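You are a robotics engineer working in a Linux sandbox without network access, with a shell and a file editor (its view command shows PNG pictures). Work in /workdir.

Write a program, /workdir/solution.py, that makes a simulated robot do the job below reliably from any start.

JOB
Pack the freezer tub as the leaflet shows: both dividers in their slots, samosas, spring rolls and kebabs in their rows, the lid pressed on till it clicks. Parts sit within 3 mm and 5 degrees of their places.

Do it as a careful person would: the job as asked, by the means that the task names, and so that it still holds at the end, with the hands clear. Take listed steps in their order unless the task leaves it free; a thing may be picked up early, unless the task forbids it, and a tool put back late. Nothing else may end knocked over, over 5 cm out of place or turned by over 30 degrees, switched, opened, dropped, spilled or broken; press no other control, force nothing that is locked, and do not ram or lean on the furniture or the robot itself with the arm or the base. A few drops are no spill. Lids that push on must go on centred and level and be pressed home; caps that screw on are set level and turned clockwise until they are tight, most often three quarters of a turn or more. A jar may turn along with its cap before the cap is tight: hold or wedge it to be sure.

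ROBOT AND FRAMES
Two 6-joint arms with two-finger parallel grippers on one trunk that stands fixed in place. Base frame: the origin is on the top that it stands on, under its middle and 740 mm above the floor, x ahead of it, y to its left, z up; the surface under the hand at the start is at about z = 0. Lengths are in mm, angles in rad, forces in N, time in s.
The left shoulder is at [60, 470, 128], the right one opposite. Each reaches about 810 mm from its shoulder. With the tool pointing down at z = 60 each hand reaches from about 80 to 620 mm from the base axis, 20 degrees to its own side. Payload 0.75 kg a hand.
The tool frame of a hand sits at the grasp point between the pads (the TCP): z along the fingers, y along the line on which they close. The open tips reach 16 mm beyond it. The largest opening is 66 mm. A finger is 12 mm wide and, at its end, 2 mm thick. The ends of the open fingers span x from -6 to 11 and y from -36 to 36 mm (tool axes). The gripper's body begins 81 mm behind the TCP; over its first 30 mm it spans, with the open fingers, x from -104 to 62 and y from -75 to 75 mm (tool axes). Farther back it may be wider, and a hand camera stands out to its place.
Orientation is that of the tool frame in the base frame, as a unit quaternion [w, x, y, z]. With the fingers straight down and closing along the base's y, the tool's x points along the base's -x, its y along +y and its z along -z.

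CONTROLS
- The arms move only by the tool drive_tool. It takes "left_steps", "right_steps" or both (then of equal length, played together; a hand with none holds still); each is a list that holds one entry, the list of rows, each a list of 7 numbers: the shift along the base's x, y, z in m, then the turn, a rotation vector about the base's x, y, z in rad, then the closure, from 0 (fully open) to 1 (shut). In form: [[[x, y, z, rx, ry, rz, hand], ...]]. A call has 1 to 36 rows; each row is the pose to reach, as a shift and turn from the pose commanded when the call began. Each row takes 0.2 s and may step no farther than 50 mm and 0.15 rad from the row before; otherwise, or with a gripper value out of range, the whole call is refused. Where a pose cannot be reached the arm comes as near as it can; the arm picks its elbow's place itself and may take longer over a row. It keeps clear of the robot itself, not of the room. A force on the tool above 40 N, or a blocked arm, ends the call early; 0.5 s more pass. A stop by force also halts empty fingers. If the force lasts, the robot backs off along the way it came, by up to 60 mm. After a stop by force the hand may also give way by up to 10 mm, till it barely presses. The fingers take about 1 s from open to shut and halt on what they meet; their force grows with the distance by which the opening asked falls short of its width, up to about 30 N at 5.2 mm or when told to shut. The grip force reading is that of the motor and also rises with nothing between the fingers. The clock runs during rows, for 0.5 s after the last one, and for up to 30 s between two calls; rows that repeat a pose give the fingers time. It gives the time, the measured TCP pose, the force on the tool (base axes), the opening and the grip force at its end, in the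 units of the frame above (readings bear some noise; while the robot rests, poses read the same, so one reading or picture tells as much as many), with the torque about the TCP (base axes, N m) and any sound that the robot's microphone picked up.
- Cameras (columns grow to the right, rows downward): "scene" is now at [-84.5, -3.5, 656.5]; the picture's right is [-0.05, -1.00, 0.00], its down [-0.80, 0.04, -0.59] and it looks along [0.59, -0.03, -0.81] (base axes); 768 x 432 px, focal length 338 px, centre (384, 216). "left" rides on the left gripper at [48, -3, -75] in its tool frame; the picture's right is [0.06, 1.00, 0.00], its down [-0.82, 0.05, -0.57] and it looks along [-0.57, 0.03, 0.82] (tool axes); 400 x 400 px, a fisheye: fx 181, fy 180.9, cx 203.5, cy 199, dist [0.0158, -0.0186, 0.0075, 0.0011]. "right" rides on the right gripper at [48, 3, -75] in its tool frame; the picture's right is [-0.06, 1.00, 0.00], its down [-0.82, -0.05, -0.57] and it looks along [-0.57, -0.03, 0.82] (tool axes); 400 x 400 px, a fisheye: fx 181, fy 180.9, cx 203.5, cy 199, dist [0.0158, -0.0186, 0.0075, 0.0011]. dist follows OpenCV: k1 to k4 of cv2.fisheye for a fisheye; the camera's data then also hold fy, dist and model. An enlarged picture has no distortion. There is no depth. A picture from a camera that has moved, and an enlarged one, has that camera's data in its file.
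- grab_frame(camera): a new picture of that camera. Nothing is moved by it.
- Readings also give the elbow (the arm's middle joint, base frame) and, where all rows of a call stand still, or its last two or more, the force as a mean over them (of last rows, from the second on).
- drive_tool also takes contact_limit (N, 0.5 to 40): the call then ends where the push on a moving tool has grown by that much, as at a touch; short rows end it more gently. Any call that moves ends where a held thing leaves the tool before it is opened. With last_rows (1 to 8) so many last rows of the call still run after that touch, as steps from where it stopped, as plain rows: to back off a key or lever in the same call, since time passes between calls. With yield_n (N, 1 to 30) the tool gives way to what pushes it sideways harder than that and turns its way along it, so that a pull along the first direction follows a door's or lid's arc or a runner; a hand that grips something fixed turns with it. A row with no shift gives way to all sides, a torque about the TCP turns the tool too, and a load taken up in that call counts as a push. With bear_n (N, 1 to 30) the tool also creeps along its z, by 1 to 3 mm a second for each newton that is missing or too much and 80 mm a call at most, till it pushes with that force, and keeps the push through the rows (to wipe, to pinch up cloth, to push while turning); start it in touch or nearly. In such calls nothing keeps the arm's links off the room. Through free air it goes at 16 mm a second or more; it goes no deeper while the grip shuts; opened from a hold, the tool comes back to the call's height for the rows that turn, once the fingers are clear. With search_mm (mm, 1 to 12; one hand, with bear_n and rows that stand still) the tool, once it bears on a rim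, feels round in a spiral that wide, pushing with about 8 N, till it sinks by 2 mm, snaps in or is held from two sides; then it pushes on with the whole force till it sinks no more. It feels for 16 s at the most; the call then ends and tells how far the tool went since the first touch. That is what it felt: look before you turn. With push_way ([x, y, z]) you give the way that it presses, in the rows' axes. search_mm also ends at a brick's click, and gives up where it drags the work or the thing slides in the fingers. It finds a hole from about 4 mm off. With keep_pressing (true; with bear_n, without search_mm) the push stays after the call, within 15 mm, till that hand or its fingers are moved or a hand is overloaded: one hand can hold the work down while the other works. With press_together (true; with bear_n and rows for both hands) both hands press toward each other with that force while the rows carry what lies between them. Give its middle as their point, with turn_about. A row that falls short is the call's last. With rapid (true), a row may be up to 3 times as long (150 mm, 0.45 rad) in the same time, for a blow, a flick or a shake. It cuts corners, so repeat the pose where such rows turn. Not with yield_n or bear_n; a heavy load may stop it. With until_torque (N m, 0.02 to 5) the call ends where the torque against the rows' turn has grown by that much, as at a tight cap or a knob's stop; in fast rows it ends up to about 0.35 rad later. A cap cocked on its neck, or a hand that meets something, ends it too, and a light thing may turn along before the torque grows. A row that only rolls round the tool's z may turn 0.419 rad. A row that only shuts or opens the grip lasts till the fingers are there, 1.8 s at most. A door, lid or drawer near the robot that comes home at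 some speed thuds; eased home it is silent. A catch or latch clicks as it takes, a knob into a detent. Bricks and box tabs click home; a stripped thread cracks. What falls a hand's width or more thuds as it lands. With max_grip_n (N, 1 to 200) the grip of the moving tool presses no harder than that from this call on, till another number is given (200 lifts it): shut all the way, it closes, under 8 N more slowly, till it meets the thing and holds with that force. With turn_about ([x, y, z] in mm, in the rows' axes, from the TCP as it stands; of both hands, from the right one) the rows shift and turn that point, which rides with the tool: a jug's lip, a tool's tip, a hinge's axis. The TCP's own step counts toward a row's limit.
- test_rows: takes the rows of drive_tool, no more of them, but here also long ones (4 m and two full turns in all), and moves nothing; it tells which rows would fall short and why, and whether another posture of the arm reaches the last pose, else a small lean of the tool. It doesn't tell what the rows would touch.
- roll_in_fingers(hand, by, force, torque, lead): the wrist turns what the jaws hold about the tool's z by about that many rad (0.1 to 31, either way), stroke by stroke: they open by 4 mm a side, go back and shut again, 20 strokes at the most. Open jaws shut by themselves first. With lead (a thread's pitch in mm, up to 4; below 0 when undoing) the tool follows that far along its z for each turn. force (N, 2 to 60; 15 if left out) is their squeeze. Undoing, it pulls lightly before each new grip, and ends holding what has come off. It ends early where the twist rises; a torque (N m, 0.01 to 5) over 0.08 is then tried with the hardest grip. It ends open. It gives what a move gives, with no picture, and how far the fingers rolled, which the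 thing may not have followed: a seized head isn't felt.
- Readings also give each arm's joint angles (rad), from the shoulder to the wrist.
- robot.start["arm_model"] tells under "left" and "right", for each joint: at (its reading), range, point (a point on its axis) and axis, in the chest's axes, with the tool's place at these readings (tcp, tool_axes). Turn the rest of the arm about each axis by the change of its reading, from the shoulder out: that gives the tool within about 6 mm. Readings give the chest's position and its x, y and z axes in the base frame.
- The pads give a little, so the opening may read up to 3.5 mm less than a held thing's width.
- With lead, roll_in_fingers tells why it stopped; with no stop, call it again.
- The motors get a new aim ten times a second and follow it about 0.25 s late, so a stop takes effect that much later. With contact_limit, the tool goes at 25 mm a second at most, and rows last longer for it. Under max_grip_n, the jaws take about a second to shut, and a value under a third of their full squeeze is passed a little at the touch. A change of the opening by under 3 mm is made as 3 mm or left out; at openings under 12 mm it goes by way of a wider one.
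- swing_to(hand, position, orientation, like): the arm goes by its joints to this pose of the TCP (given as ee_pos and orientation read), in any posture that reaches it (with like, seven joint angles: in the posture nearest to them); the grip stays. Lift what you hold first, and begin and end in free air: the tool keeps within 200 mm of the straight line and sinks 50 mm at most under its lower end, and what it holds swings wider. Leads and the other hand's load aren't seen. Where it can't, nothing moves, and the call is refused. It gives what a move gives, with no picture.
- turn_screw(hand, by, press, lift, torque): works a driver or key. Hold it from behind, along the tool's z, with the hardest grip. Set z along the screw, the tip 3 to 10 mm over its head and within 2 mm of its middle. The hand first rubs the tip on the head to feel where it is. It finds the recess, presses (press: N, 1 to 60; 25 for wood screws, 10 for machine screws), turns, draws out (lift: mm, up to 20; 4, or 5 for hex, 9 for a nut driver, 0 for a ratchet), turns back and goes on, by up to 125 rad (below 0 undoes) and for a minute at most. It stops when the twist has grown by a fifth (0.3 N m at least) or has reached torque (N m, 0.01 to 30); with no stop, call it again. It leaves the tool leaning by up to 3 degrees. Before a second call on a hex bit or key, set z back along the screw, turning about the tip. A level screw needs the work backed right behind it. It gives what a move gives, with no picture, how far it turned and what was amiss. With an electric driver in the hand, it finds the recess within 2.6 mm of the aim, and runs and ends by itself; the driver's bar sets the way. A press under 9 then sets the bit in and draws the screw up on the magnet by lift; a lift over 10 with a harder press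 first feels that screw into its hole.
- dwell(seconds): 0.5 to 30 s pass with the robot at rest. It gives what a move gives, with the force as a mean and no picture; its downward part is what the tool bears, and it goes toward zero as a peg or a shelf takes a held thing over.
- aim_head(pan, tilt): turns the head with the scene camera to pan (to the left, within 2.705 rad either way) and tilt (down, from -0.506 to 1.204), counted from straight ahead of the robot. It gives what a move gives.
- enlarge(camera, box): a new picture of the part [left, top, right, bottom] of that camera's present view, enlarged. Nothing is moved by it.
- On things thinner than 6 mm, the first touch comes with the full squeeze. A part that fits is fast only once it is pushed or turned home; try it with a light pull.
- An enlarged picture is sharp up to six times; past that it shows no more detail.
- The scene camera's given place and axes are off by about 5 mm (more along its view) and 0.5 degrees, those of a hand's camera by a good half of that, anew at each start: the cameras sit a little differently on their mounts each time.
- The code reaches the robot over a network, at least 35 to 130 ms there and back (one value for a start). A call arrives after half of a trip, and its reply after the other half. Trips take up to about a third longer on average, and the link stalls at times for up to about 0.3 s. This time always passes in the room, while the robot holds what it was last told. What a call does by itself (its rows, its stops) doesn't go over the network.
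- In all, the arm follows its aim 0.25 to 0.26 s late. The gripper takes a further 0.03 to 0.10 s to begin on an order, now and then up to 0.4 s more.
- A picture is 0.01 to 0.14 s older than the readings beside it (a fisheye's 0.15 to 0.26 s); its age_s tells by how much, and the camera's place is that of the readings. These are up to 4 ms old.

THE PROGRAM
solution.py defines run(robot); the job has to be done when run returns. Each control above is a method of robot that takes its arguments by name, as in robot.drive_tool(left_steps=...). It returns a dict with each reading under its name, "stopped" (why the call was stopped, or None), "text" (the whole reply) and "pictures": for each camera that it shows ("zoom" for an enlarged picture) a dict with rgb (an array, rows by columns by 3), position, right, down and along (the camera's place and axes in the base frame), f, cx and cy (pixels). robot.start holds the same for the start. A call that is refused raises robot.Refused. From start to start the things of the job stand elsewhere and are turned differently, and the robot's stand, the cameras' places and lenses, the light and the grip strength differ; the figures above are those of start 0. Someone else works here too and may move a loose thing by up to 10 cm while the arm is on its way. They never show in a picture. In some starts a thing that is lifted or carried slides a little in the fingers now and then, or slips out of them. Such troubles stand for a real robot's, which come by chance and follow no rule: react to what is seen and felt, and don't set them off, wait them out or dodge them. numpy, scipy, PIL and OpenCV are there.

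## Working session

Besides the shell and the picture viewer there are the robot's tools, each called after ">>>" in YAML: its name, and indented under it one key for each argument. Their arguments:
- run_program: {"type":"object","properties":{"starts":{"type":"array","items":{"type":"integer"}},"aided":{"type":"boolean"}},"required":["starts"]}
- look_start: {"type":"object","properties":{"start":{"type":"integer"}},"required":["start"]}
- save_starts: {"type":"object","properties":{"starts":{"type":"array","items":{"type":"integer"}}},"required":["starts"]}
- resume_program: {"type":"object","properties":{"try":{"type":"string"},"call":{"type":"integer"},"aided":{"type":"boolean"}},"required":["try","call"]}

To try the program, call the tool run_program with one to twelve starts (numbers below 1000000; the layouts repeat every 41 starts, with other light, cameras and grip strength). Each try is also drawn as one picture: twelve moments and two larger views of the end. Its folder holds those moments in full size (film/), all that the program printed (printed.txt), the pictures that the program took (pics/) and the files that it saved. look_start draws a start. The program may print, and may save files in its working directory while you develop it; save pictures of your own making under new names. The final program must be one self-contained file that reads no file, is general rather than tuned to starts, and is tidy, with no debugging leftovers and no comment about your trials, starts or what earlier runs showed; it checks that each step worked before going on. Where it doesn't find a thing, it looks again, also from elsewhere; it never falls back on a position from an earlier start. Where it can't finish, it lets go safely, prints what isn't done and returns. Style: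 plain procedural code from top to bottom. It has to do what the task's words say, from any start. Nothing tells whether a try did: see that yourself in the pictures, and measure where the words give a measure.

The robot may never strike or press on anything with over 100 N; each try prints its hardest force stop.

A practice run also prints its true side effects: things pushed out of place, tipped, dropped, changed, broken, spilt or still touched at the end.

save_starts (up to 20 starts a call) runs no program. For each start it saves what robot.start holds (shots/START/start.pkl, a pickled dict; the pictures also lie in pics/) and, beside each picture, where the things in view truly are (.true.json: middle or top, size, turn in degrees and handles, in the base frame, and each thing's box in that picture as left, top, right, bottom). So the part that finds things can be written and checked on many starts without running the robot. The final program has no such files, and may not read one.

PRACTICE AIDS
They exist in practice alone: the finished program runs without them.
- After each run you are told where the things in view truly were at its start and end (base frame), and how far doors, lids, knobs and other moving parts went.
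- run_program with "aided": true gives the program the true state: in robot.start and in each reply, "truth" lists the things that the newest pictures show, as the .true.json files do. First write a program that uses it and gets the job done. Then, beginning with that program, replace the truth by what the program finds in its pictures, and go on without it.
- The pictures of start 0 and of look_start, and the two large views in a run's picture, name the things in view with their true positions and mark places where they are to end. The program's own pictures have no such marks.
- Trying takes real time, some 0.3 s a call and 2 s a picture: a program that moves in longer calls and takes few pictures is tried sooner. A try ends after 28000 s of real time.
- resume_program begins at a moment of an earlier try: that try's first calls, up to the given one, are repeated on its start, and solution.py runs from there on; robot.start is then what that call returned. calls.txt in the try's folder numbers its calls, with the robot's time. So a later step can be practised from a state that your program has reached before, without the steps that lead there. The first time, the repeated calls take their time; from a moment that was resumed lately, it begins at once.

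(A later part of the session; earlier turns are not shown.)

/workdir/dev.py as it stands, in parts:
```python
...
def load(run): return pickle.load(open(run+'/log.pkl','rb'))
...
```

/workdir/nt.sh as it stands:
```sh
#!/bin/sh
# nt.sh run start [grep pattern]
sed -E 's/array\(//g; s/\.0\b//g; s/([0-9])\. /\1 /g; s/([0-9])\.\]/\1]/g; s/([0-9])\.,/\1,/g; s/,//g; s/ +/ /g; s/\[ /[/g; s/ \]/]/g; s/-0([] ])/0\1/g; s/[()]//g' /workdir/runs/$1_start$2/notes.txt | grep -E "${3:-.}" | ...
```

```bash
cd /workdir; cat src/e_motion.py src/f_setup.py src/g_world.py
```

```text
# ---------------------------------------------------------------- moving an arm
# The joints are soft and stick: one moves only while its command leads it by a certain angle.
# So each row carries that lead, and what is still missing after a move is learnt as a "trim".

FULL_OPENING = 66.0


def take_reading(arm, reply):
    name = arm["name"]
    w, x, y, z = reply[name + "_orientation"]
    read = pose(Rotation.from_quat([x, y, z, w]).as_matrix(), reply[name + "_ee_pos"])
    q = np.array(reply[name + "_joint angles"])[[0, 1, 3, 4, 5, 6]] * joint_signs(name)
    arm["q"] = q + np.linalg.lstsq(jacobian(name, q), difference(read, forward(name, q)), rcond=1e-5)[0]
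    arm["tool"] = true_pose(arm, arm["q"])
    arm["opening"] = reply[name + "_gripper_width"]
    arm["force"] = np.array(reply[name + "_force"])


def joint_signs(name):
    return np.array([-SIDE[name], 1, 1, -SIDE[name], 1, -SIDE[name]])


def lead(q, ways):
    """How far the command must lie from joints that are to move these ways (1 or -1), or to rest (0)."""
    reach = (UPPER_ARM @ about_y(q[1])[0] + FOREARM * np.sin(q[1] + q[2])) / 500
    sag = np.array([0, -2.5 - 15 * reach, -8, 0, 0, 0])
    friction = np.array([2.4, 6 + 6 * reach, 7, 2, 2.8, 1.5])
    return (sag + ways * friction) / 1000


def swing(robot, arm, T):
    """Go to a pose in free air, in the usual posture; the command is known exactly after it."""
    q = joints_for(arm, T)
    arm["command"] = forward(arm["name"], q + lead(q, 0))
    x, y, z, w = Rotation.from_matrix(arm["command"][:3, :3]).as_quat()
    like = np.insert(q * joint_signs(arm["name"]), 2, 0)
    take_reading(arm, robot.swing_to(hand=arm["name"], position=arm["command"][:3, 3].tolist(),
                                     orientation=[w, x, y, z], like=like.tolist()))


def send(robot, arm, commands, **options):
    """Play commanded poses as rows, in as many calls as it takes. False if the robot stopped or fell short."""
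    rows = []
    for command in commands:
        last = rows[-1] if rows else arm["command"]
        step = difference(command, last)
        parts = int(max(norm(step[:3]) / 45, norm(step[3:]) / 0.14)) + 1
        rows += [nudged(last, step * (part + 1) / parts) for part in range(parts)]
    for first in range(0, len(rows), 20):
        batch = rows[first:first + 20]
        steps = [[*(difference(command, arm["command"]) * [1e-3, 1e-3, 1e-3, 1, 1, 1]).tolist(), float(arm["closure"])]
                 for command in batch]
        reply = robot.drive_tool(**{arm["name"] + "_steps": [steps]}, **options)
        take_reading(arm, reply)
        arm["command"], arm["reply"] = batch[-1], reply
        if reply["stopped"]:
            arm["command"] = forward(arm["name"], arm["q"])
        if reply["stopped"] or "out of reach" in reply["text"]:
            note("   SHORT", [v for k, v in reply.items() if "reach" in k])  #D
            return False
    return True


def follow(robot, arm, path, **options):
    """Lead the joints through a list of angles, and let the command come to rest on the last."""
    if not np.isfinite(path).all():
        return False
    last, joints, aims = arm["q"], np.arange(6), []
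    for q in path:
        ways = np.sign(q - last).astype(int) * (np.abs(q - last) > 3e-4)
        aims.append(q + lead(q, ways) + arm["trim"][ways, joints])
        last = q
    jog = np.array([0, 0.004, 0, 0, 0, 0]) * (ways[1] == 0)
    aims += [aims[-1] + jog, aims[-1] - jog, last + lead(last, 0)]
    done = send(robot, arm, [forward(arm["name"], aim) for aim in aims], **options)
    if done and np.abs(last - arm["q"]).max() < 0.015:
        arm["trim"][ways, joints] += 0.5 * (last - arm["q"]).clip(-0.005, 0.005) * (ways != 0)
        arm["trim"] = arm["trim"].clip(-0.008, 0.008)
    return done


def straight(arm, T, step=12.0, start=None):
    """Joint angles along the straight line to T; the last steps are short."""
    start = arm["tool"] if start is None else start
    way = difference(T, start)
    count = int(max(norm(way[:3]) / step, norm(way[3:]) / 0.08)) + 1
    shares = np.r_[np.arange(1, count), count - 0.4, count] / count
    return [joints_for(arm, nudged(start, way * share)) for share in shares]


def within_reach(arm, T, span=575):
    """T, drawn toward the shoulder as far as the arm's length demands."""
    wrist = T[:3, 3] - T[:3, 2] * HAND - SHOULDER[arm["name"]] - arm["errors"][12:]
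    allowed = np.sqrt(span ** 2 - wrist[2] ** 2) / norm(wrist[:2])
    return nudged(T, np.r_[wrist[:2] * min(0, allowed - 1), 0, 0, 0, 0])


def across(arm, start, end):
    """Joint angles along the straight line between two poses; the tool turns the way that its joints allow."""
    first, last = joints_for(arm, start), joints_for(arm, end)
    if not np.isfinite(last - first).all():
        return [last - first]
    count = int(max(np.abs(last - first) / [0.08, 0.08, 0.1, 0.12, 0.12, 0.12])) + 2
    path = []
    for share in np.arange(1, count + 1) / count:
        T = true_pose(arm, first + share * (last - first))
        path.append(joints_for(arm, within_reach(arm, pose(T[:3, :3], (start + share * (end - start))[:3, 3]), 592)))
    return path


def travel(robot, arm, T, height=110):
    start, end = (within_reach(arm, raised(P, max(0, height - P[2, 3])), 592) for P in (arm["tool"], T))
    path = straight(arm, start, 25) + across(arm, start, end)
    return follow(robot, arm, path + (straight(arm, T, 20, end) if end[2, 3] > T[2, 3] else []))


def settle(robot, arm, T, close=0.5, level=1.0, tries=5):
    """Bring the tool to T: to within close (mm) sideways and level in height. The wrist makes the finest moves."""
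    for _ in range(tries):
        miss = difference(T, arm["tool"])
        if norm(miss[:2]) < close and abs(miss[2]) < level and abs(miss[5]) < 0.005 and norm(miss[3:5]) < 0.015:
            return True
        slopes = jacobian(arm["name"], arm["q"] + arm["errors"][:6])
        step = np.r_[0, 0, 0, np.linalg.solve(slopes[[0, 1, 5], 3:], miss[[0, 1, 5]])]
        left = miss - slopes @ step
        if abs(left[2]) > level or norm(left[3:5]) > 0.012:
            step = joints_for(arm, T) - arm["q"]
        if not follow(robot, arm, [arm["q"] + step * (np.abs(step) > 8e-4)]):
            break
    return norm(difference(T, arm["tool"])[:3]) < 2 * max(close, level)


def wriggle(robot, arm, tool, top, bottom, radius, turns):
    """Sink from one height above a pose to another, while the wrist leads the tool round in widening circles."""
    path = []
    for share in np.arange(1, 8 * turns + 1) / (8 * turns):
        q = joints_for(arm, raised(tool, top + share * (bottom - top)))
        circle = radius * min(1, 2 * share) * about_z(2 * np.pi * turns * share)[:, 0]
        path.append(q + np.r_[0, 0, 0, np.linalg.solve(jacobian(arm["name"], q)[[0, 1, 5], 3:], circle)])
    return follow(robot, arm, path + [joints_for(arm, raised(tool, bottom))])


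def set_opening(robot, arm, opening, force=200, rows=1):
    arm["closure"] = 1 - opening / FULL_OPENING
    send(robot, arm, [arm["command"]] * rows, max_grip_n=force)


# ---------------------------------------------------------------- taking pictures

def hand_picture(robot, arm, box=None):
    reply = robot.enlarge(camera=arm["name"], box=box) if box else robot.grab_frame(camera=arm["name"])
    return dict(next(iter(reply["pictures"].values())), eye=arm["tool"] @ arm["mount"], cast=arm["cast"], range=110,
                q=arm["q"], opening=arm["opening"], blocks=moved_blocks(arm["tool"], hand_blocks(arm["opening"])))


def box_around(picture, points, least=0):
    """The part of a camera's view that shows these points."""
    pixels = pixels_of(picture, points)
    middle, half = (pixels.max(0) + pixels.min(0)) / 2, np.maximum(np.ptp(pixels, axis=0), least) / 2
    size = np.array(picture["rgb"].shape[1::-1])
    return [int(value) for value in np.r_[(middle - half).clip(0, size - 30), (middle + half).clip(30, size)]]


def close_up(robot, arm, points):
    return hand_picture(robot, arm, box_around(dict(arm["lens"], eye=arm["tool"] @ arm["mount"]), points))


def scene_picture(robot, scene, points):
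    zoom = robot.enlarge(camera="scene", box=box_around(scene, points))["pictures"]["zoom"]
    return dict(zoom, eye=scene["eye"], cast=scene["cast"], range=750, blocks=[])


# ---------------------------------------------------------------- calibration

def rest_pose(arm):
    return pose(pointing_down(), (300, SIDE[arm["name"]] * 560, 200))


def new_arm(robot, name):
    arm = {"name": name, "errors": np.zeros(len(ERROR_SPREAD)), "mount": MOUNT[name], "cast": WOOD, "closure": 0.0,
           "trim": np.zeros((3, 6))}
    swing(robot, arm, rest_pose(arm))
    arm["lens"] = hand_picture(robot, arm)
    arm["cast"] = colour_cast(hand_picture(robot, arm, [80, 40, 320, 280])["rgb"])
    return arm


def tub_picture(robot, scene, tub):
    return scene_picture(robot, scene, apply(tub, box_points((-135, 135), (-160, 160), (0, 50))))


def table_pictures(robot, scene):
    return [scene_picture(robot, scene, box_points((80, 660), y, (0,))) for y in ((-170, 520), (-660, 130))]


def fit_tub(picture, tub):
    spread = np.array([5, 5, 1e-3, 1e-5, 1e-5, 0.03])
    tub, _ = locate([picture], tub_outline, tub, 2 * spread, (14, 10, 6, 4))
    return locate([picture], rim_outline, tub, spread, (4, 3, 2, 1.5))


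def search_tub(picture):
    return fit_tub(picture, candidates(picture, "bright", TUB, MAT_TOP, rad(np.arange(-45, 46, 3)), 1)[0])[0]


def calibrate_scene(robot):
    """The scene camera's place, corrected so that the mat and the tub's rim are level and at their heights."""
    robot.aim_head(pan=0.0, tilt=1.0)
    scene = robot.grab_frame(camera="scene")["pictures"]["scene"]
    axes = Rotation.from_matrix(np.c_[scene["right"], scene["down"], scene["along"]]).as_matrix()
    scene = dict(scene, eye=pose(axes, scene["position"]), cast=WOOD, range=750, blocks=[])
    halves = table_pictures(robot, scene)
    scene["cast"] = colour_cast(np.vstack([picture["rgb"] for picture in halves]))
    mat, = candidates(scene, "mat", MAT, 0, rad(np.arange(-6, 7, 1)), 1)
    mat, _ = locate([scene], mat_outline, mat, np.array([10, 10, 1e-3, 1e-5, 1e-5, 0.03]), (14, 10, 6))
    tub = search_tub(scene)
    close = tub_picture(robot, scene, tub)
    tub, _ = fit_tub(close, tub)
    views = [(dict(picture, cast=scene["cast"]), mat_outline) for picture in halves] + [(close, rim_outline)]

    def corrected(x):
        return (nudged(scene["eye"], np.r_[0, 0, 8 * x[0], 0.01 * x[1:3], 0]),
                nudged(mat, np.r_[15 * x[3:5], 0, 0, 0, 0.03 * x[5]]), nudged(tub, np.r_[15 * x[6:8], 0, 0, 0, 0.03 * x[8]]))

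    def placed(x):
        eye, *things = corrected(x)
        return [inv(eye) @ things[k] for k in (0, 0, 1)]

    x, share = align(views, placed, np.zeros(9), (8, 6, 6, 4, 3, 2, 1.5))
    eye, mat, tub = corrected(x)
    return dict(scene, eye=eye), mat, tub, share


def calibration_poses(arm, mat, tub):
    side = SIDE[arm["name"]]
    around_tub = [(-40, 0, 170, 0, 0, 0), (-60, 40, 120, 0, 0, 0), (-20, 70, 130, -60, 0, 0), (-50, -10, 130, 50, 0, 0),
                  (0, 30, 120, 0, -15, 10), (-30, 70, 120, -100, 0, 0)]
    around_mat = [(60, 330, 120, 40, 0, 0), (-130, 260, 120, 110, 0, 0), (-200, 60, 120, -40, 0, 0)]
    return [within_reach(arm, pose(pointing_down(rad(side * yaw), rad([side * roll, pitch])), (T[0, 3] + x, T[1, 3] + side * y, z)))
            for T, views in ((tub, around_tub), (mat, around_mat)) for x, y, z, yaw, roll, pitch in views]


def calibrate_arm(robot, arm, mat, tub):
    pictures = []
    for T in calibration_poses(arm, mat, tub):
        travel(robot, arm, T)
        if not pictures:
            fingers = []
            for opening in (26, FULL_OPENING):
                set_opening(robot, arm, opening, rows=3)
                fingers.append(hand_picture(robot, arm, [110, 110, 290, 290]))
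            arm["mount"], share = fit_mount(arm, fingers)
        pictures.append(hand_picture(robot, arm))
    travel(robot, arm, rest_pose(arm))
    return pictures


def calibrate(robot, arms):
    """Calibrate the scene camera and both arms; an arm is done again if the tub was moved meanwhile."""
    scene, mat, tub, share = calibrate_scene(robot)
    world = {"scene": scene, "mat": mat, "tub": tub, "leaflet": find_leaflet(scene, mat), "parts": []}
    for arm in arms:
        for _ in range(3):
            tub = world["tub"]
            pictures = calibrate_arm(robot, arm, mat, tub)
            find_tub(robot, world)
            arm["errors"], share = fit_errors(arm, pictures, [(tub_outline, world["tub"]), (mat_outline, mat)])
            take_reading(arm, arm["reply"])
            note(arm["name"], "calibrated", share, "tub moved", difference(world["tub"], tub)[:2], np.degrees(arm["errors"][:6]))  #D
            if share > 0.7 and norm((world["tub"] - tub)[:3, 3]) < 1.5:
                break
    return world


# ---------------------------------------------------------------- what lies on the table
# The world is a dict with the poses of the mat, the tub, the rack and the leaflet, and the list of parts.
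# A part is a dict with its kind, its pose T and the share of its outline that was seen.

def solids(world, without=None):
    """Everything but the food, as boxes."""
    boxes = TABLE_AND_ROBOT + moved_blocks(world["mat"], MAT_SLABS) + moved_blocks(world["leaflet"], LEAFLET)
    boxes += moved_blocks(world["tub"], TUB_WALLS + TUB_FITTINGS) + (moved_blocks(world["rack"], RACK) if "rack" in world else [])
    for part in world["parts"]:
        if part is not without:
            boxes += moved_blocks(part["T"], SOLIDS.get(part["kind"], []))
    return np.array(boxes)


def near(boxes, point, distance):
    return boxes[(boxes @ np.r_[point, 1]).max(1) < distance]


def ground(boxes, spots):
    """The height of the highest upright box at each spot."""
    boxes = boxes[boxes[:, 5, 2] > 0.98]
    values = np.c_[spots, np.zeros(len(spots)), np.ones(len(spots))] @ boxes.transpose(0, 2, 1)
    return np.where(values[..., [0, 1, 3, 4]].max(2) < 0, -values[..., 5], 0).max(0)


def at_rest(world, kind, T):
    """How a food lies at T's spot and yaw: it leans on whatever is under its side, as low as it can."""
    level = flat_pose(*T[:2, 3], 0, yaw_of(T))
    grid = np.indices((91, 91)).reshape(2, -1).T - 45
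    boxes = solids(world)
    boxes = near(boxes[boxes[:, 5, 3] > -100], np.r_[T[:2, 3], 10], 65)
    heights = ground(boxes, grid + T[:2, 3]).reshape(91, 91)
    under = apply(pose(level[:3, :3]), SURFACES[kind][SURFACES[kind][:, 2] < 3])
    best = np.zeros(2)
    for step in (0.2, 0.05, 0.015):
        tilts = best + step * np.array(list(itertools.product(range(-4, 5), repeat=2)))
        points = under @ spin(np.c_[tilts, np.zeros(len(tilts))]).transpose(0, 2, 1)
        cells = (points[..., :2].round().astype(int) + 45).clip(0, 90)
        lifts = (heights[cells[..., 0], cells[..., 1]] - points[..., 2]).max(1)
        choice = (lifts + 1.5 * norm(tilts, axis=1)).argmin()
        best = tilts[choice]
        if not best.any() and lifts[choice] < heights[45, 45] - under[:, 2].min() + 0.5:
            break
    return nudged(level, np.r_[0, 0, lifts[choice], best, 0])


def with_walls(world, picture, without=None):
    """The picture, with the tub's walls and the dividers among the things that hide others."""
    walls = moved_blocks(world["tub"], TUB_WALLS)
    for part in world["parts"]:
        if part["kind"] == "divider" and part is not without:
            walls += moved_blocks(part["T"], SOLIDS["divider"])
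    return dict(picture, blocks=picture["blocks"] + walls)


def framed(picture, kind, T):
    """How much of a part lies within the picture."""
    return in_view(picture, pixels_of(picture, apply(T, SHAPES[kind]))).mean()


def measure(world, picture, kind, T, error, without=None):
    """The part that lies within about error (mm) of T."""
    cue(picture, MATERIAL[kind])
    picture = with_walls(world, picture, without)
    rounds = [(error, [error, 0.7 * error, 0.5 * error]), (3, [4, 3, 2]), (1.5, [2, 1.5])]
    for spread, reaches in rounds:
        if kind in FOODS:
            T = at_rest(world, kind, T)
            tilt, yaw = 0.01 + 0.3 * tilt_of(T), 1e-4 if kind == "kebab" else spread / 30
        else:
            tilt, yaw = 0.002, spread / 120
        T, share = locate([picture], outline_of(kind), T, np.array([spread, spread, 250 / picture["range"] + 50 * tilt, tilt, tilt, yaw]), reaches)
        if share < 0.15:
            break
    return {"kind": kind, "T": T, "share": share * framed(picture, kind, T) ** 2}


def footprint(part):
    return apply(part["T"], SURFACES[part["kind"]][::3])[:, :2]


def distinct(parts):
    """The best seen parts, no two at one spot and no more of a kind than the leaflet lists."""
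    kept = []
    for part in sorted(parts, key=lambda part: -part["share"]):
        rivals = [other for other in kept if (other["kind"] in FOODS and part["kind"] in FOODS) or other["kind"] == part["kind"]]
        if (part["share"] > 0.5 and lacking(kept, part["kind"])
                and all(norm(footprint(other) - part["T"][:2, 3], axis=1).min() > 7 for other in rivals)):
            kept.append(part)
    return kept


def lacking(parts, kind):
    return [listed for listed, _ in PLACES].count(kind) - [part["kind"] for part in parts].count(kind)


def search(world, picture, kind):
    """The parts of a kind that a picture shows anywhere."""
    height, step, count = {"lid": (MAT_TOP, 2, 1), "divider": (38, 3, 4)}.get(kind, (20, 15, 7))
    yaws = rad(np.arange(0, 360 / SYMMETRY[kind], step))
    guesses = candidates(picture, MATERIAL[kind], SHAPES[kind], height, yaws, count, hollow=kind == "lid")
    return [measure(world, picture, kind, T, 8) for T in guesses]


def find_leaflet(picture, mat):
    """The leaflet's foot is a whitish band behind the mat."""
    y, z = np.meshgrid(np.arange(-500, 500, 2.0), np.arange(15, 60, 3.0))
    frame = mat @ pose(about_y(LEAFLET_LEAN), (LEAFLET_FOOT, 0, 0))
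    white = sample(cue(picture, "mat"), pixels_of(picture, apply(frame, np.dstack([0 * y, y, z])))).mean(0)
    rise, width = np.convolve(white, [1] * 8 + [-1] * 8, "same"), int(LEAFLET_WIDTH / 2)
    return frame @ flat_pose(0, y[0, (rise[8:-8 - width] - rise[8 + width:-8]).argmax() + 8] + LEAFLET_WIDTH / 2, 0)


def find_tub(robot, world):
    """Look at the tub with the scene camera, and search for it if it has been moved. Returns the picture."""
    for attempt in range(3):
        picture = tub_picture(robot, world["scene"], world["tub"])
        world["tub"], share = fit_tub(picture, world["tub"])
        if share > 0.75 or attempt == 2:
            return picture
        world["tub"] = search_tub(scene_picture(robot, world["scene"], apply(world["tub"], box_points((-230, 230), (-280, 280), (0,)))))


def identify(world, pictures):
    """Find the parts again where they were; search for those that are not there."""
    parts, world["parts"] = world["parts"], []
    for kinds in (("divider",), ("lid",), FOODS):
        found = []
        for part in [part for part in parts if part["kind"] in kinds]:
            picture = max(pictures, key=lambda picture: (framed(picture, part["kind"], part["T"]), picture["f"]))
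            found = distinct(found + [part | measure(world, picture, part["kind"], part["T"], 4)])
        for kind, picture in itertools.product(kinds, pictures):
            if lacking([part for part in found if part["share"] > 0.65], kind):
                found = distinct(found + search(world, picture, kind))
        world["parts"] += found


def survey(robot, world):
    pictures = [find_tub(robot, world)] + table_pictures(robot, world["scene"])
    identify(world, pictures)
    dividers = [part["T"] for part in world["parts"] if part["kind"] == "divider"]
    if len(dividers) == 2 and norm((dividers[0] - dividers[1])[:3, 3]) < 55:
        world["rack"] = flat_pose(*np.mean(dividers, 0)[:2, 3], 0, yaw_of(dividers[0]))
    return pictures
```

```bash
cd /workdir; cat src/h_plan.py src/i_act.py; cat x7.py x9.py
```

```text
# ---------------------------------------------------------------- choosing a grasp
# A grasp is a dict: the tool's pose in the part's frame, the width between the pads and a cost.
# A move is a dict: an arm, a part, a grasp, the part's pose at both ends and the height it is let go from.

def grasps_of(kind):
    leans = lambda *angles: sorted({sign * angle for angle in angles for sign in (1, -1)})
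    if kind == "divider":
        return [{"tool": pose(R, np.array([0, 0, 4]) - R @ [TIP_MIDDLE, 0, TIP]), "width": 3.0, "cost": 0.3 * abs(lean)}
                for lean in leans(0, 8) for R in [pointing_down(0, (0, rad(lean)))]]
    if kind == "lid":
        return [{"tool": pose(R, np.array([0, 0, 16]) - R @ [TIP_MIDDLE, 0, TIP]), "width": 16.0, "cost": 0.06 * abs(lean)}
                for lean in leans(0, 8, 16, 24) for R in [about_z(np.pi / 2) @ pointing_down(0, (0, rad(lean)))]]
    grasps = []
    for yaw, sideways, forward in itertools.product((90, -90) if kind == "samosa" else (0,), leans(0, 4, 8, 14, 20), leans(0, 8, 16, 24, 32)):
        R = about_z(rad(yaw)) @ pointing_down(0, rad([sideways, forward]))
        points = SURFACES[kind] @ R
        points = points[np.abs(points[:, 0]) < 5]
        touches = np.array([points[side * points[:, 1] > (side * points[:, 1]).max() - 0.3].mean(0) for side in (1, -1)])
        for bite, risk in ((4, 0), (2.5, 1), (1, 3), (-1, 8)):
            tips = np.array([0, touches[:, 1].mean(), touches[:, 2].max() + bite])
            grasps.append({"tool": pose(R, R @ (tips - [TIP_MIDDLE, 0, TIP])), "width": np.ptp(points[:, 1]),
                           "cost": risk + 0.2 * abs(sideways) + 0.06 * abs(forward)})
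    return grasps


GRASPS = {kind: sorted(grasps_of(kind), key=lambda grasp: grasp["cost"]) for kind in SHAPES}
PICK_PLAY, RELEASE_PLAY = 9.0, 3.5


def surroundings(world, T, without):
    """The boxes and points that a hand at T has to clear. Thin walls count as thick on their far side."""
    boxes = near(solids(world, without), T[:3, 3], 170)
    boxes[..., 3] -= 25 * (np.roll(boxes @ T[:, 3], 3, axis=1) > 0)
    cloud = np.vstack([[0, 0, -1000]] + [apply(part["T"], SURFACES[part["kind"]]) for part in world["parts"] if part is not without])
    return boxes, cloud[(norm(cloud - T[:3, 3], axis=1) < 85) | (cloud[:, 2] < -500)]


def clearance(around, tool, opening):
    boxes, cloud = around
    finger = FINGER_EDGES + [0, opening / 2, 0]
    hand = apply(tool, np.vstack([finger, finger * [1, -1, 1], BODY]))
    cloud = apply(inv(tool), cloud)
    cloud[:, 1] = np.abs(cloud[:, 1]) - opening / 2
    return min((boxes[..., :3] @ hand.T + boxes[..., 3:]).max(1).min(), (FINGER[:, :3] @ cloud.T + FINGER[:, 3:]).max(0).min())


def strain(arm, tool):
    """What it costs an arm to work at this pose and to rise from it; infinite where it cannot."""
    q = joints_for(arm, raised(tool, 45))
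    if not ((q > JOINT_LOW + 0.15).all() and (q < JOINT_HIGH - 0.15).all() and q[2] > 0.53 and q[4] > 0.4):
        return np.inf
    rail = apply(raised(forward(arm["name"], q), -45), RAIL)
    to_shoulder = norm((rail - SHOULDER[arm["name"]])[:, :2], axis=1).min()
    return 3 * max(0, 0.85 - q[2]) + 0.5 * max(0, abs(q[5]) - 1.7) + 0.6 * tilt_of(tool) + 0.6 * max(0, 114 - to_shoulder)


def best_stance(arm, around, kind, T, grasp, play, drops, limit):
    """Of a part's equivalent poses at T and the heights above them, the cheapest for this grasp."""
    best = (limit, None, None)
    for turn in range(SYMMETRY[kind]):
        turned = T @ flat_pose(0, 0, 0, turn * 2 * np.pi / SYMMETRY[kind])
        effort = strain(arm, turned @ grasp["tool"])
        for drop in drops:
            cost = effort + 0.6 * (drop - drops[0])
            if cost >= best[0]:
                break
            gap = clearance(around, raised(turned @ grasp["tool"], drop), min(FULL_OPENING, grasp["width"] + play))
            cost += 2.5 * max(0, 2 - gap) + 10 * max(0, -1 - gap)
            if cost < best[0]:
                best = (cost, turned, drop)
    return best


def plan_move(world, arms, part, goal, limit=25):
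    """The cheapest way for one of the arms to take a part to the goal, or None."""
    kind, best = part["kind"], None
    at_start, at_goal = surroundings(world, part["T"], part), surroundings(world, goal, part)
    drops = (1, 2.5, 4, 6, 8) if kind in FOODS else (0,)
    arms = [arm for arm in arms if all(norm(T[:2, 3] - SHOULDER[arm["name"]][:2]) < 700 for T in (part["T"], goal))]
    for grasp, arm in itertools.product(GRASPS[kind], arms):
        cost = grasp["cost"] + 3 * part.get("failed", []).count(id(grasp))
        taking, start, _ = best_stance(arm, at_start, kind, part["T"], grasp, PICK_PLAY, (0,), limit - cost)
        if start is not None:
            leaving, end, drop = best_stance(arm, at_goal, kind, goal, grasp, RELEASE_PLAY, drops, limit - cost - taking)
            if end is not None:
                limit = cost + taking + leaving
                best = {"arm": arm, "part": part, "grasp": grasp, "start": start, "goal": end, "drop": drop, "cost": limit}
    return best


def free_spots(world, part, yaw):
    """Level places for a food near the robot, where both arms reach; the handiest first."""
    others = cKDTree(np.vstack([[0, 1000]] + [footprint(other) for other in world["parts"] if other is not part]))
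    boxes = solids(world)
    for x, y in sorted(itertools.product(range(105, 270, 15), range(-140, 141, 20)), key=lambda spot: 0.4 * abs(spot[0] - 130) + abs(spot[1])):
        under = apply(flat_pose(x, y, 0, yaw), 1.2 * SURFACES[part["kind"]][::4])[:, :2]
        heights = ground(boxes, under)
        if np.ptp(heights) < 0.5 and heights.max() < 21 and others.query(under)[0].min() > 12:
            yield flat_pose(x, y, heights.max() - SHAPES[part["kind"]][:, 2].min(), yaw)


def plan_relay(world, arms, part, goal):
    """A move to a free spot from which the food is easy to take to the goal; its cost counts both moves."""
    best = None
    for spot in itertools.islice(free_spots(world, part, yaw_of(goal)), 0, 30, 3):
        resting = dict(part, T=spot, failed=[])
        second = plan_move(dict(world, parts=[resting if other is part else other for other in world["parts"]]), arms, resting, goal)
        first = second and plan_move(world, arms, part, spot)
        if first and (not best or first["cost"] + second["cost"] < best["cost"]):
            best = dict(first, cost=first["cost"] + second["cost"], onward=second["cost"], drop=first["drop"] + 1, aside=True)
            if best["cost"] < 12:
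                break
    return best


# ---------------------------------------------------------------- taking a part and putting it down

SQUEEZE = {"divider": 200, "lid": 200, "samosa": 3, "spring roll": 3, "kebab": 3}
VIEW = {"divider": (30, 20, -60), "lid": (35, 0, -110)}
HELD_SPREAD = dict.fromkeys(FOODS, (3, 0.5, 2, 0.02, 0.04, 0.04, 0.03)) | {
    "divider": (0.3, 0.5, 0.3, 0.006, 0.02, 0.015, 0.2), "lid": (2, 1, 2, 0.02, 0.04, 0.02, 1e-4)}


def part_picture(robot, arm, kind, T, margin):
    if kind not in FOODS:
        return hand_picture(robot, arm)
    return close_up(robot, arm, apply(T, SHAPES[kind] * (1 + margin / 25)))


def take(robot, world, move):
    """Grasp a part and lift it. Returns its pose in the tool's frame, or None."""
    arm, part, grasp = move["arm"], move["part"], move["grasp"]
    kind, T = part["kind"], move["start"]
    view = T @ grasp["tool"] @ flat_pose(*VIEW.get(kind, (0, 0, -55)))
    if not travel(robot, arm, within_reach(arm, view, 590)):
        return None
    picture = part_picture(robot, arm, kind, T, 20)
    seen = measure(world, picture, kind, T, 9, part)
    note("  seen", seen["share"], difference(seen["T"], T) * DEG); show("seen", picture, kind, seen["T"])  #D
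    if seen["share"] < 0.55:
        return None
    tool = pose(T[:3, :3] if kind == "kebab" else about_z(yaw_of(seen["T"]) - yaw_of(T)) @ T[:3, :3], seen["T"][:3, 3]) @ grasp["tool"]
    set_opening(robot, arm, min(FULL_OPENING, max(14, grasp["width"] + PICK_PLAY)), rows=2)
    if not (follow(robot, arm, straight(arm, backed(tool, 28))) and settle(robot, arm, backed(tool, 28), 1.5, 3.0, 3)
            and follow(robot, arm, straight(arm, backed(tool, 1), 7)) and settle(robot, arm, tool, 0.8, 1.0, 3)):
        note("  not reached", difference(tool, arm["tool"]) * DEG)  #D
        follow(robot, arm, straight(arm, backed(tool, 55)))
        return None
    set_opening(robot, arm, 0, SQUEEZE[kind], rows=3)
    held = inv(arm["tool"]) @ seen["T"]
    held[1, 3] = inv(grasp["tool"])[1, 3]
    note("  gripped", arm["opening"], "of", grasp["width"], "miss", difference(tool, arm["tool"]) * DEG, arm["reply"][arm["name"] + "_grasp_force"], arm["force"])  #D
    if abs(arm["opening"] - grasp["width"] + 1.5) > 4.5 or not follow(robot, arm, straight(arm, raised(arm["tool"], 45))):
        return None
    return held


def sight_tub(picture, tub):
    """The tub's pose by the reckoning of the arm that took the picture."""
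    spread = np.array([3, 3, 1.5, 0.005, 0.005, 0.012])
    x, share = align([(picture, tub_outline)], lambda x: [inv(nudged(picture["eye"], x * spread)) @ tub], np.zeros(6), (7, 5, 3, 2, 1.5))
    return picture["eye"] @ inv(nudged(picture["eye"], x * spread)) @ tub, share


def sight_held(picture, arm, kind, held):
    """A held part's pose in the tool's frame: it may have slid and turned between the pads, which squash a food."""
    camera, spread = inv(arm["mount"]), np.array(HELD_SPREAD[kind])
    squash = min(1.0, (arm["opening"] + 0.5) / np.ptp(apply(held, SHAPES[kind])[:, 1])) if kind in FOODS else 1.0
    if kind == "divider":
        pitched = [nudged(held, [0, 0, 0, 0, pitch, 0]) for pitch in rad(np.arange(-14, 14.1, 0.5))]
        ends = np.dstack(np.meshgrid(np.r_[100:107:2, 112:119:2] * -np.sign(held[0, 0]), np.arange(-3, 3.1), 18.0))
        teal = [sample(cue(picture, "teal"), project(picture, apply(camera @ T, ends))).max(0) for T in pitched]
        held = pitched[np.argmax(np.array(teal) @ np.repeat([1, -1], 4))]

    def placed(x):
        return [camera @ np.diag([1, squash + x[6] * spread[6], 1, 1]) @ nudged(held, x[:6] * spread[:6])]

    x, share = align([(picture, outline_of(kind))], placed, np.zeros(7), (8, 6, 4, 3, 2, 1.5, 1))
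    return nudged(held, x[:6] * spread[:6]), share


def put_food(robot, world, move, held):
    arm, kind, goal = move["arm"], move["part"]["kind"], move["goal"]
    tool = raised(goal @ move["grasp"]["tool"], move["drop"])
    if not travel(robot, arm, raised(tool, 48 - move["drop"])):
        return False
    if not move.get("aside"):
        picture = hand_picture(robot, arm)
        picture["blocks"] += [block(apply(arm["tool"] @ held, SHAPES[kind]))]
        tub, share = sight_tub(picture, world["tub"])
        note("  tub", share, difference(tub @ inv(world["tub"]) @ goal, goal) * DEG); show("tub", picture, "tub", tub)  #D
        goal = tub @ inv(world["tub"]) @ goal
    picture = part_picture(robot, arm, kind, arm["tool"] @ held, 10)
    before = held  #D
    held, share = sight_held(picture, arm, kind, held)
    note("  held", share, difference(held, before) * DEG, arm["opening"]); show("held", picture, kind, arm["tool"] @ held)  #D
    lying = tool @ held
    turn = 0 if kind == "kebab" else wrap(yaw_of(goal) - yaw_of(lying))
    lying = pose(about_z(turn) @ lying[:3, :3], goal[:3, 3])
    lying = raised(lying, apply(goal, SHAPES[kind])[:, 2].min() - apply(lying, SHAPES[kind])[:, 2].min() + move["drop"])
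    tool = lying @ inv(held)
    above = raised(tool, 46 - move["drop"])
    follow(robot, arm, straight(arm, above) + straight(arm, raised(tool, 1), 8, above))
    settle(robot, arm, tool)
    note("  release", difference(tool, arm["tool"]) * DEG, "tilt", np.degrees(tilt_of(lying)), arm["force"])  #D
    set_opening(robot, arm, max(arm["opening"], move["grasp"]["width"]) + RELEASE_PLAY, rows=3)
    follow(robot, arm, straight(arm, backed(arm["tool"], 55), 8))
    move["part"]["T"] = move["goal"]
    return True


def line_up(robot, world, move, held, height):
    """Hover above the goal and look at the tub and the held part. Returns the tool's pose for the goal, and the hold."""
    arm, kind = move["arm"], move["part"]["kind"]
    travel(robot, arm, raised(move["goal"] @ inv(held), height), 125)
    picture = hand_picture(robot, arm)
    before = held  #D
    held, share = sight_held(picture, arm, kind, held)
    note("  held", share, difference(held, before) * DEG, arm["opening"]); show("held", picture, kind, arm["tool"] @ held)  #D
    tub, share = sight_tub(picture, world["tub"])
    goal = tub @ inv(world["tub"]) @ move["goal"]
    note("  tub", share, difference(goal, move["goal"]) * DEG); show("tub", picture, "tub", tub)  #D
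    return goal @ inv(held), held


def put_divider(robot, world, move, held):
    arm = move["arm"]
    for _ in range(4):
        tool, held = line_up(robot, world, move, held, 50)
        follow(robot, arm, straight(arm, raised(tool, 42), 4))
        settle(robot, arm, raised(tool, 41))
        note("  hover", difference(raised(tool, 41), arm["tool"]) * DEG, rel("teal divider"))  #D
        wriggle(robot, arm, tool, 39, 23, 2.2, 4)
        note("  wriggled", difference(raised(tool, 23), arm["tool"]) * DEG, arm["force"], rel("teal divider"))  #D
        follow(robot, arm, straight(arm, raised(tool, -4), 4))
        note("  down", difference(tool, arm["tool"]) * DEG, arm["force"], rel("teal divider"))  #D
        if (arm["tool"] - tool)[2, 3] < 4:
            break
        follow(robot, arm, straight(arm, raised(tool, 55), 8))
    set_opening(robot, arm, 14, rows=3)
    follow(robot, arm, straight(arm, backed(arm["tool"], 55), 8))
    move["part"]["T"] = move["goal"]


def park(robot, arm):
    travel(robot, arm, rest_pose(arm))
    arm["closure"] = 0
    set_opening(robot, arm, FULL_OPENING)
    swing(robot, arm, rest_pose(arm))
def run(robot):
    arms=[new_arm(robot,n) for n in SIDE]
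    world=calibrate(robot,arms)
    survey(robot,world);keep(arms,world)
    done=[]
    for kind,place in PLACES[2:13]:
        for attempt in range(3):
            goal=world['tub']@place
            loose=[p for p in world['parts'] if p['kind']==kind and not p.get('done')]
            moves=[m for m in (plan_move(world,arms,p,goal) for p in loose if tilt_of(p['T'])<rad(8)) if m]
            move=min(moves,key=lambda m:m['cost'],default=None)
            if not move or move['cost']>13:
                for p in loose:
                    if p.get('relayed'): continue
                    r=plan_relay(world,arms,p,goal)
                    if r and (not move or r['onward']+2.5<move['cost']): move=r;break
            if not move: note('no move',kind);break
            g=move['grasp']
            note(kind,place[:2,3],move['arm']['name'],'from',move['start'][:3,3],'cost',move['cost'],'drop',move['drop'],'lean',np.degrees(tilt_of(g['tool'])),'aside' if move.get('aside') else '')
            held=take(robot,world,move)
            ok=held is not None and put_food(robot,world,move,held)
            if ok: move['part']['relayed' if move.get('aside') else 'done']=True
            park(robot,move['arm'])
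            survey(robot,world);keep(arms,world)
            if ok and not move.get('aside'): report(world,[kind]);break
    report(world)
def run(robot):
    arms=[new_arm(robot,n) for n in SIDE]
    world=calibrate(robot,arms)
    survey(robot,world);keep(arms,world)
    for kind,place in PLACES[:2]+PLACES[-1:]:
        goal=world['tub']@place
        moves=[m for m in (plan_move(world,arms,p,goal) for p in world['parts'] if p['kind']==kind and (p['T'][0,3]<290 or kind=='lid')) if m]
        move=min(moves,key=lambda m:m['cost']);arm=move['arm'];g=move['grasp'];goal=move['goal']
        note(kind,place[:2,3],arm['name'],'from',move['start'][:3,3],'cost',move['cost'],'lean',np.degrees(tilt_of(g['tool'])),np.degrees(yaw_of(goal)))
        held=take(robot,world,move)
        if held is None: return
        if kind=='divider': put_divider(robot,world,move,held)
        else:
            tool,held=line_up(robot,world,move,held,45)
            keep(arms,world);pickle.dump((tool,held,move['goal'],arm['name']),open('lid.pkl','wb'))
            cv2.imwrite('lid0.png',tub_picture(robot,world['scene'],world['tub'])['rgb'][...,::-1])
            follow(robot,arm,straight(arm,raised(tool,14),6));settle(robot,arm,raised(tool,13))
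            note('  hover',difference(raised(tool,13),arm['tool'])*DEG,rel('clear lid'))
            cv2.imwrite('lid1.png',tub_picture(robot,world['scene'],world['tub'])['rgb'][...,::-1]);hand_picture(robot,arm)
            for h in (9,6,3,0,-5,-10,-16,-22,-30):
                ok=follow(robot,arm,straight(arm,raised(tool,h),3))
                note('  down',h,difference(tool,arm['tool'])*DEG,arm['force'],rel('clear lid'),[l for l in arm['reply']['text'].split('\n') if 'click' in l or 'sound' in l])
                if not ok: break
            follow(robot,arm,straight(arm,tool,6))
            set_opening(robot,arm,30,rows=3)
            follow(robot,arm,straight(arm,backed(arm['tool'],55),8))
        park(robot,arm);survey(robot,world);keep(arms,world);report(world,[kind])
```

View /workdir/start0/pics/000_scene.png

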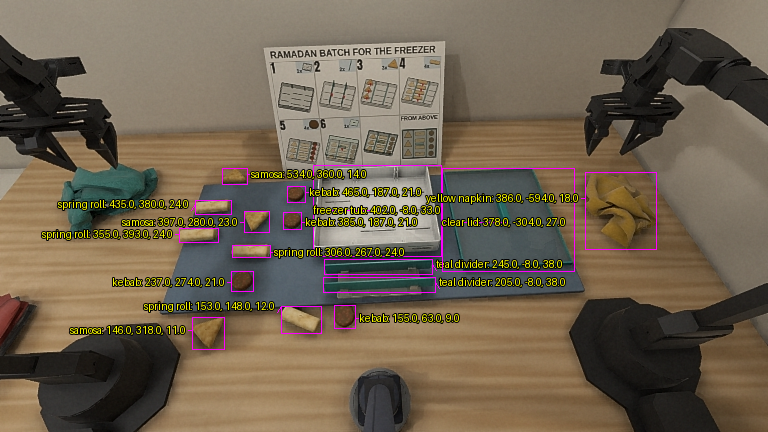

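```bash
cd /workdir; cat dev.py; ls runs | tail -30; ls shots
```

```text
import pickle,glob,sys,time
import numpy as np
np.set_printoptions(precision=2,suppress=True,linewidth=170)
for f in sorted(glob.glob('/workdir/src/[a-z]_*.py')): exec(compile(open(f).read(),f,'exec'))
def load(run): return pickle.load(open(run+'/log.pkl','rb'))
def save(f,im): cv2.imwrite(f,np.ascontiguousarray(im[...,::-1]))
def given(c):
    u,_,v=np.linalg.svd(np.c_[c['right'],c['down'],c['along']]);return pose(u@v,c['position'])
def draw(p,items,s=1,gain=1):
    im=cv2.resize(np.clip(p['rgb']*float(gain),0,255).astype(np.uint8),None,fx=s,fy=s,interpolation=cv2.INTER_CUBIC)
    for outline,T in items:
        M=inv(p['eye'])@T
        for name,e in outline(M):
            P=apply(T,e[:,:3]);h=hidden(p['eye'][:3,3],P,p['blocks'],1)
            for q,hh in zip(pixels_of(p,P),h):
                if abs(q).max()<3000: cv2.circle(im,tuple(int(v) for v in((q+.5)*s-.5).round()),1,(0,0,255) if hh else (255,0,0),-1)
    return im
def sheet(ims,cols,f='/workdir/tmp/a.png',s=1):
    h=max(i.shape[0] for i in ims);w=max(i.shape[1] for i in ims)
    W=np.zeros((h*((len(ims)+cols-1)//cols),w*cols,3),np.uint8)
    for k,i in enumerate(ims):
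        if i.ndim==2: i=np.dstack([np.clip(i*255,0,255).astype(np.uint8)]*3)
        W[k//cols*h:k//cols*h+i.shape[0],k%cols*w:k%cols*w+i.shape[1]]=i
    save(f,cv2.resize(W,None,fx=s,fy=s,interpolation=cv2.INTER_AREA))
def last(start=None): return sorted(glob.glob('/workdir/runs/*_start%s'%('*' if start is None else start)))[-1]
exec(open('/workdir/cmp.py').read())
class Fake:
    def __init__(s,r):
        s.L=load(r);s.r=r;s.files=sorted(f for f in glob.glob(r+'/pics/*.png') if '/000_' not in f)
        s.P=[dict(next(iter(x['pictures'].values())),rgb=cv2.imread(f)[...,::-1].copy()) for (n,k,x),f in zip([l for l in s.L[1:] if l[2].get('pictures')],s.files)]
    def aim_head(s,**k): pass
    def grab_frame(s,**k): return {'pictures':{'scene':s.P[2]}}
    def enlarge(s,camera,box):
        c=[(np.abs(np.array(k['box'])-box).sum(),i) for i,k in enumerate([l[1] for l in s.L[1:] if l[2].get('pictures')]) if k.get('camera')=='scene' and 'box' in k]
        return {'pictures':{'zoom':s.P[min(c)[1]]}}
class Rec:
    """pictures and readings of a run, by call index"""
    def __init__(s,r):
        s.r=r;s.L=load(r);fs=sorted(f for f in glob.glob(r+'/pics/*.png') if '/000_' not in f)
        fs.sort(key=lambda f:int(f.split('/')[-1].split('_')[0]))
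        s.files=dict(zip([i for i,l in enumerate(s.L) if i and l[2].get('pictures')],fs))
        s.states=sorted(glob.glob(r+'/state*.pkl'))
        s.notes=[(int(l[:4]),l[4:].strip()) for l in open(r+'/notes.txt') if l[:4].strip().isdigit()]
    def state(s,i):
        c=[f for f in s.states if int(f[-8:-4])<=i] or s.states[:1]
        return pickle.load(open(c[-1],'rb'))
    def arm(s,i,name):
        a=[a for a in s.state(i)[0] if a['name']==name][0]
        take_reading(a,[l[2] for l in s.L[:i+1] if name+'_joint angles' in l[2]][-1]);return a
    def pic(s,i):
        n,k,r=s.L[i];p=dict(next(iter(r['pictures'].values())),rgb=cv2.imread(s.files[i])[...,::-1].copy())
        if k['camera']=='scene':
            sc=s.state(i)[1]['scene'];return dict(p,eye=sc['eye'],cast=sc['cast'],range=750,blocks=[])
        a=s.arm(i,k['camera'])
        return dict(p,eye=a['tool']@a['mount'],cast=a['cast'],range=110,q=a['q'],opening=a['opening'],blocks=moved_blocks(a['tool'],hand_blocks(a['opening'])),arm=a)
    def calls(s,word): return [i for i,t in s.notes if t.startswith(word)]
007_start8
008_start0
008_start10
009_start0
010_start0
010_start10
011_start0
012_start0
013_start0
014_start0
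015_start1
015_start10
015_start13
015_start15
015_start16
015_start18
015_start19
015_start2
015_start4
015_start9
016_start0
016_start2
016_start8
017_start0
018_start0
018_start10
018_start4
019_start0
019_start10
019_start4
0
1
10
11
12
13
14
15
16
17
18
19
2
3
4
5
6
7
8
9
```

```bash
cd /workdir; ./nt.sh 019 0 "down|hover|=" | tail -14; python - <<'E'
from dev import *
L=load('runs/019_start0')
print([ (i,l[2]['heard']) for i,l in enumerate(L) if l[2].get('heard')], list(L[-5][2].keys()))
import glob
for r in sorted(glob.glob('runs/01[5-9]*')):
    try: L=load(r)
    except: continue
    s=[(i,l[2]['stopped'][:150]) for i,l in enumerate(L) if l[2].get('stopped')]+[(i,l[2]['heard']) for i,l in enumerate(L) if l[2].get('heard')]
    if s: print(r,s)
E
```

```text
 93 hover [0.4 0 0.6 -0.1 -0.2 0] [0 49 63 0 1] [402 -8 -90]
 96 down [0 0.7 0.7 0.1 0.2 0.1] [-4.4 5.6 -0.6] [0 49 22 0 0] [403 -9 -90]
 105 = divider [0 49] true [0 0 0 0] 0 scene [-0.4 0.5 -0.1 0.3] 0.68
[] ['stopped', 'text', 'time', 'left_ee_pos', 'left_orientation', 'left_force', 'left_torque', 'left_gripper_width', 'left_grasp_force', 'left_joint angles', 'left_elbow', 'right_ee_pos', 'right_orientation', 'right_force', 'right_torque', 'right_gripper_width', 'right_grasp_force', 'right_joint angles', 'right_elbow', "right joints allow a turn about the tool's z of", 'chest position', 'chest axes', 'head pan, tilt', 'truth', 'pictures']
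runs/016_start0 [(171, 'stopped in row 8 (left hand): the force on the tool passed its limit at 48 N (the readings are from after the stop); the commanded pose is now the mea'), (182, 'stopped in row 9 (left hand): the force on the tool passed its limit at 59 N (the readings are from after the stop); the commanded pose is now the mea'), (227, 'stopped in row 10 (left hand): the force on the tool passed its limit at 46 N (the readings are from after the stop); the commanded pose is now the me'), (238, 'stopped in row 9 (left hand): the force on the tool passed its limit at 48 N (the readings are from after the stop); the commanded pose is now the mea'), (249, 'stopped in row 10 (left hand): the force on the tool passed its limit at 48 N (the readings are from after the stop); the commanded pose is now the me')]
runs/019_start10 [(152, 'stopped in row 12 (right hand): the force on the tool passed its limit at 42 N (the readings are from after the stop); the commanded pose is now the m'), (149, 'snap')]
```

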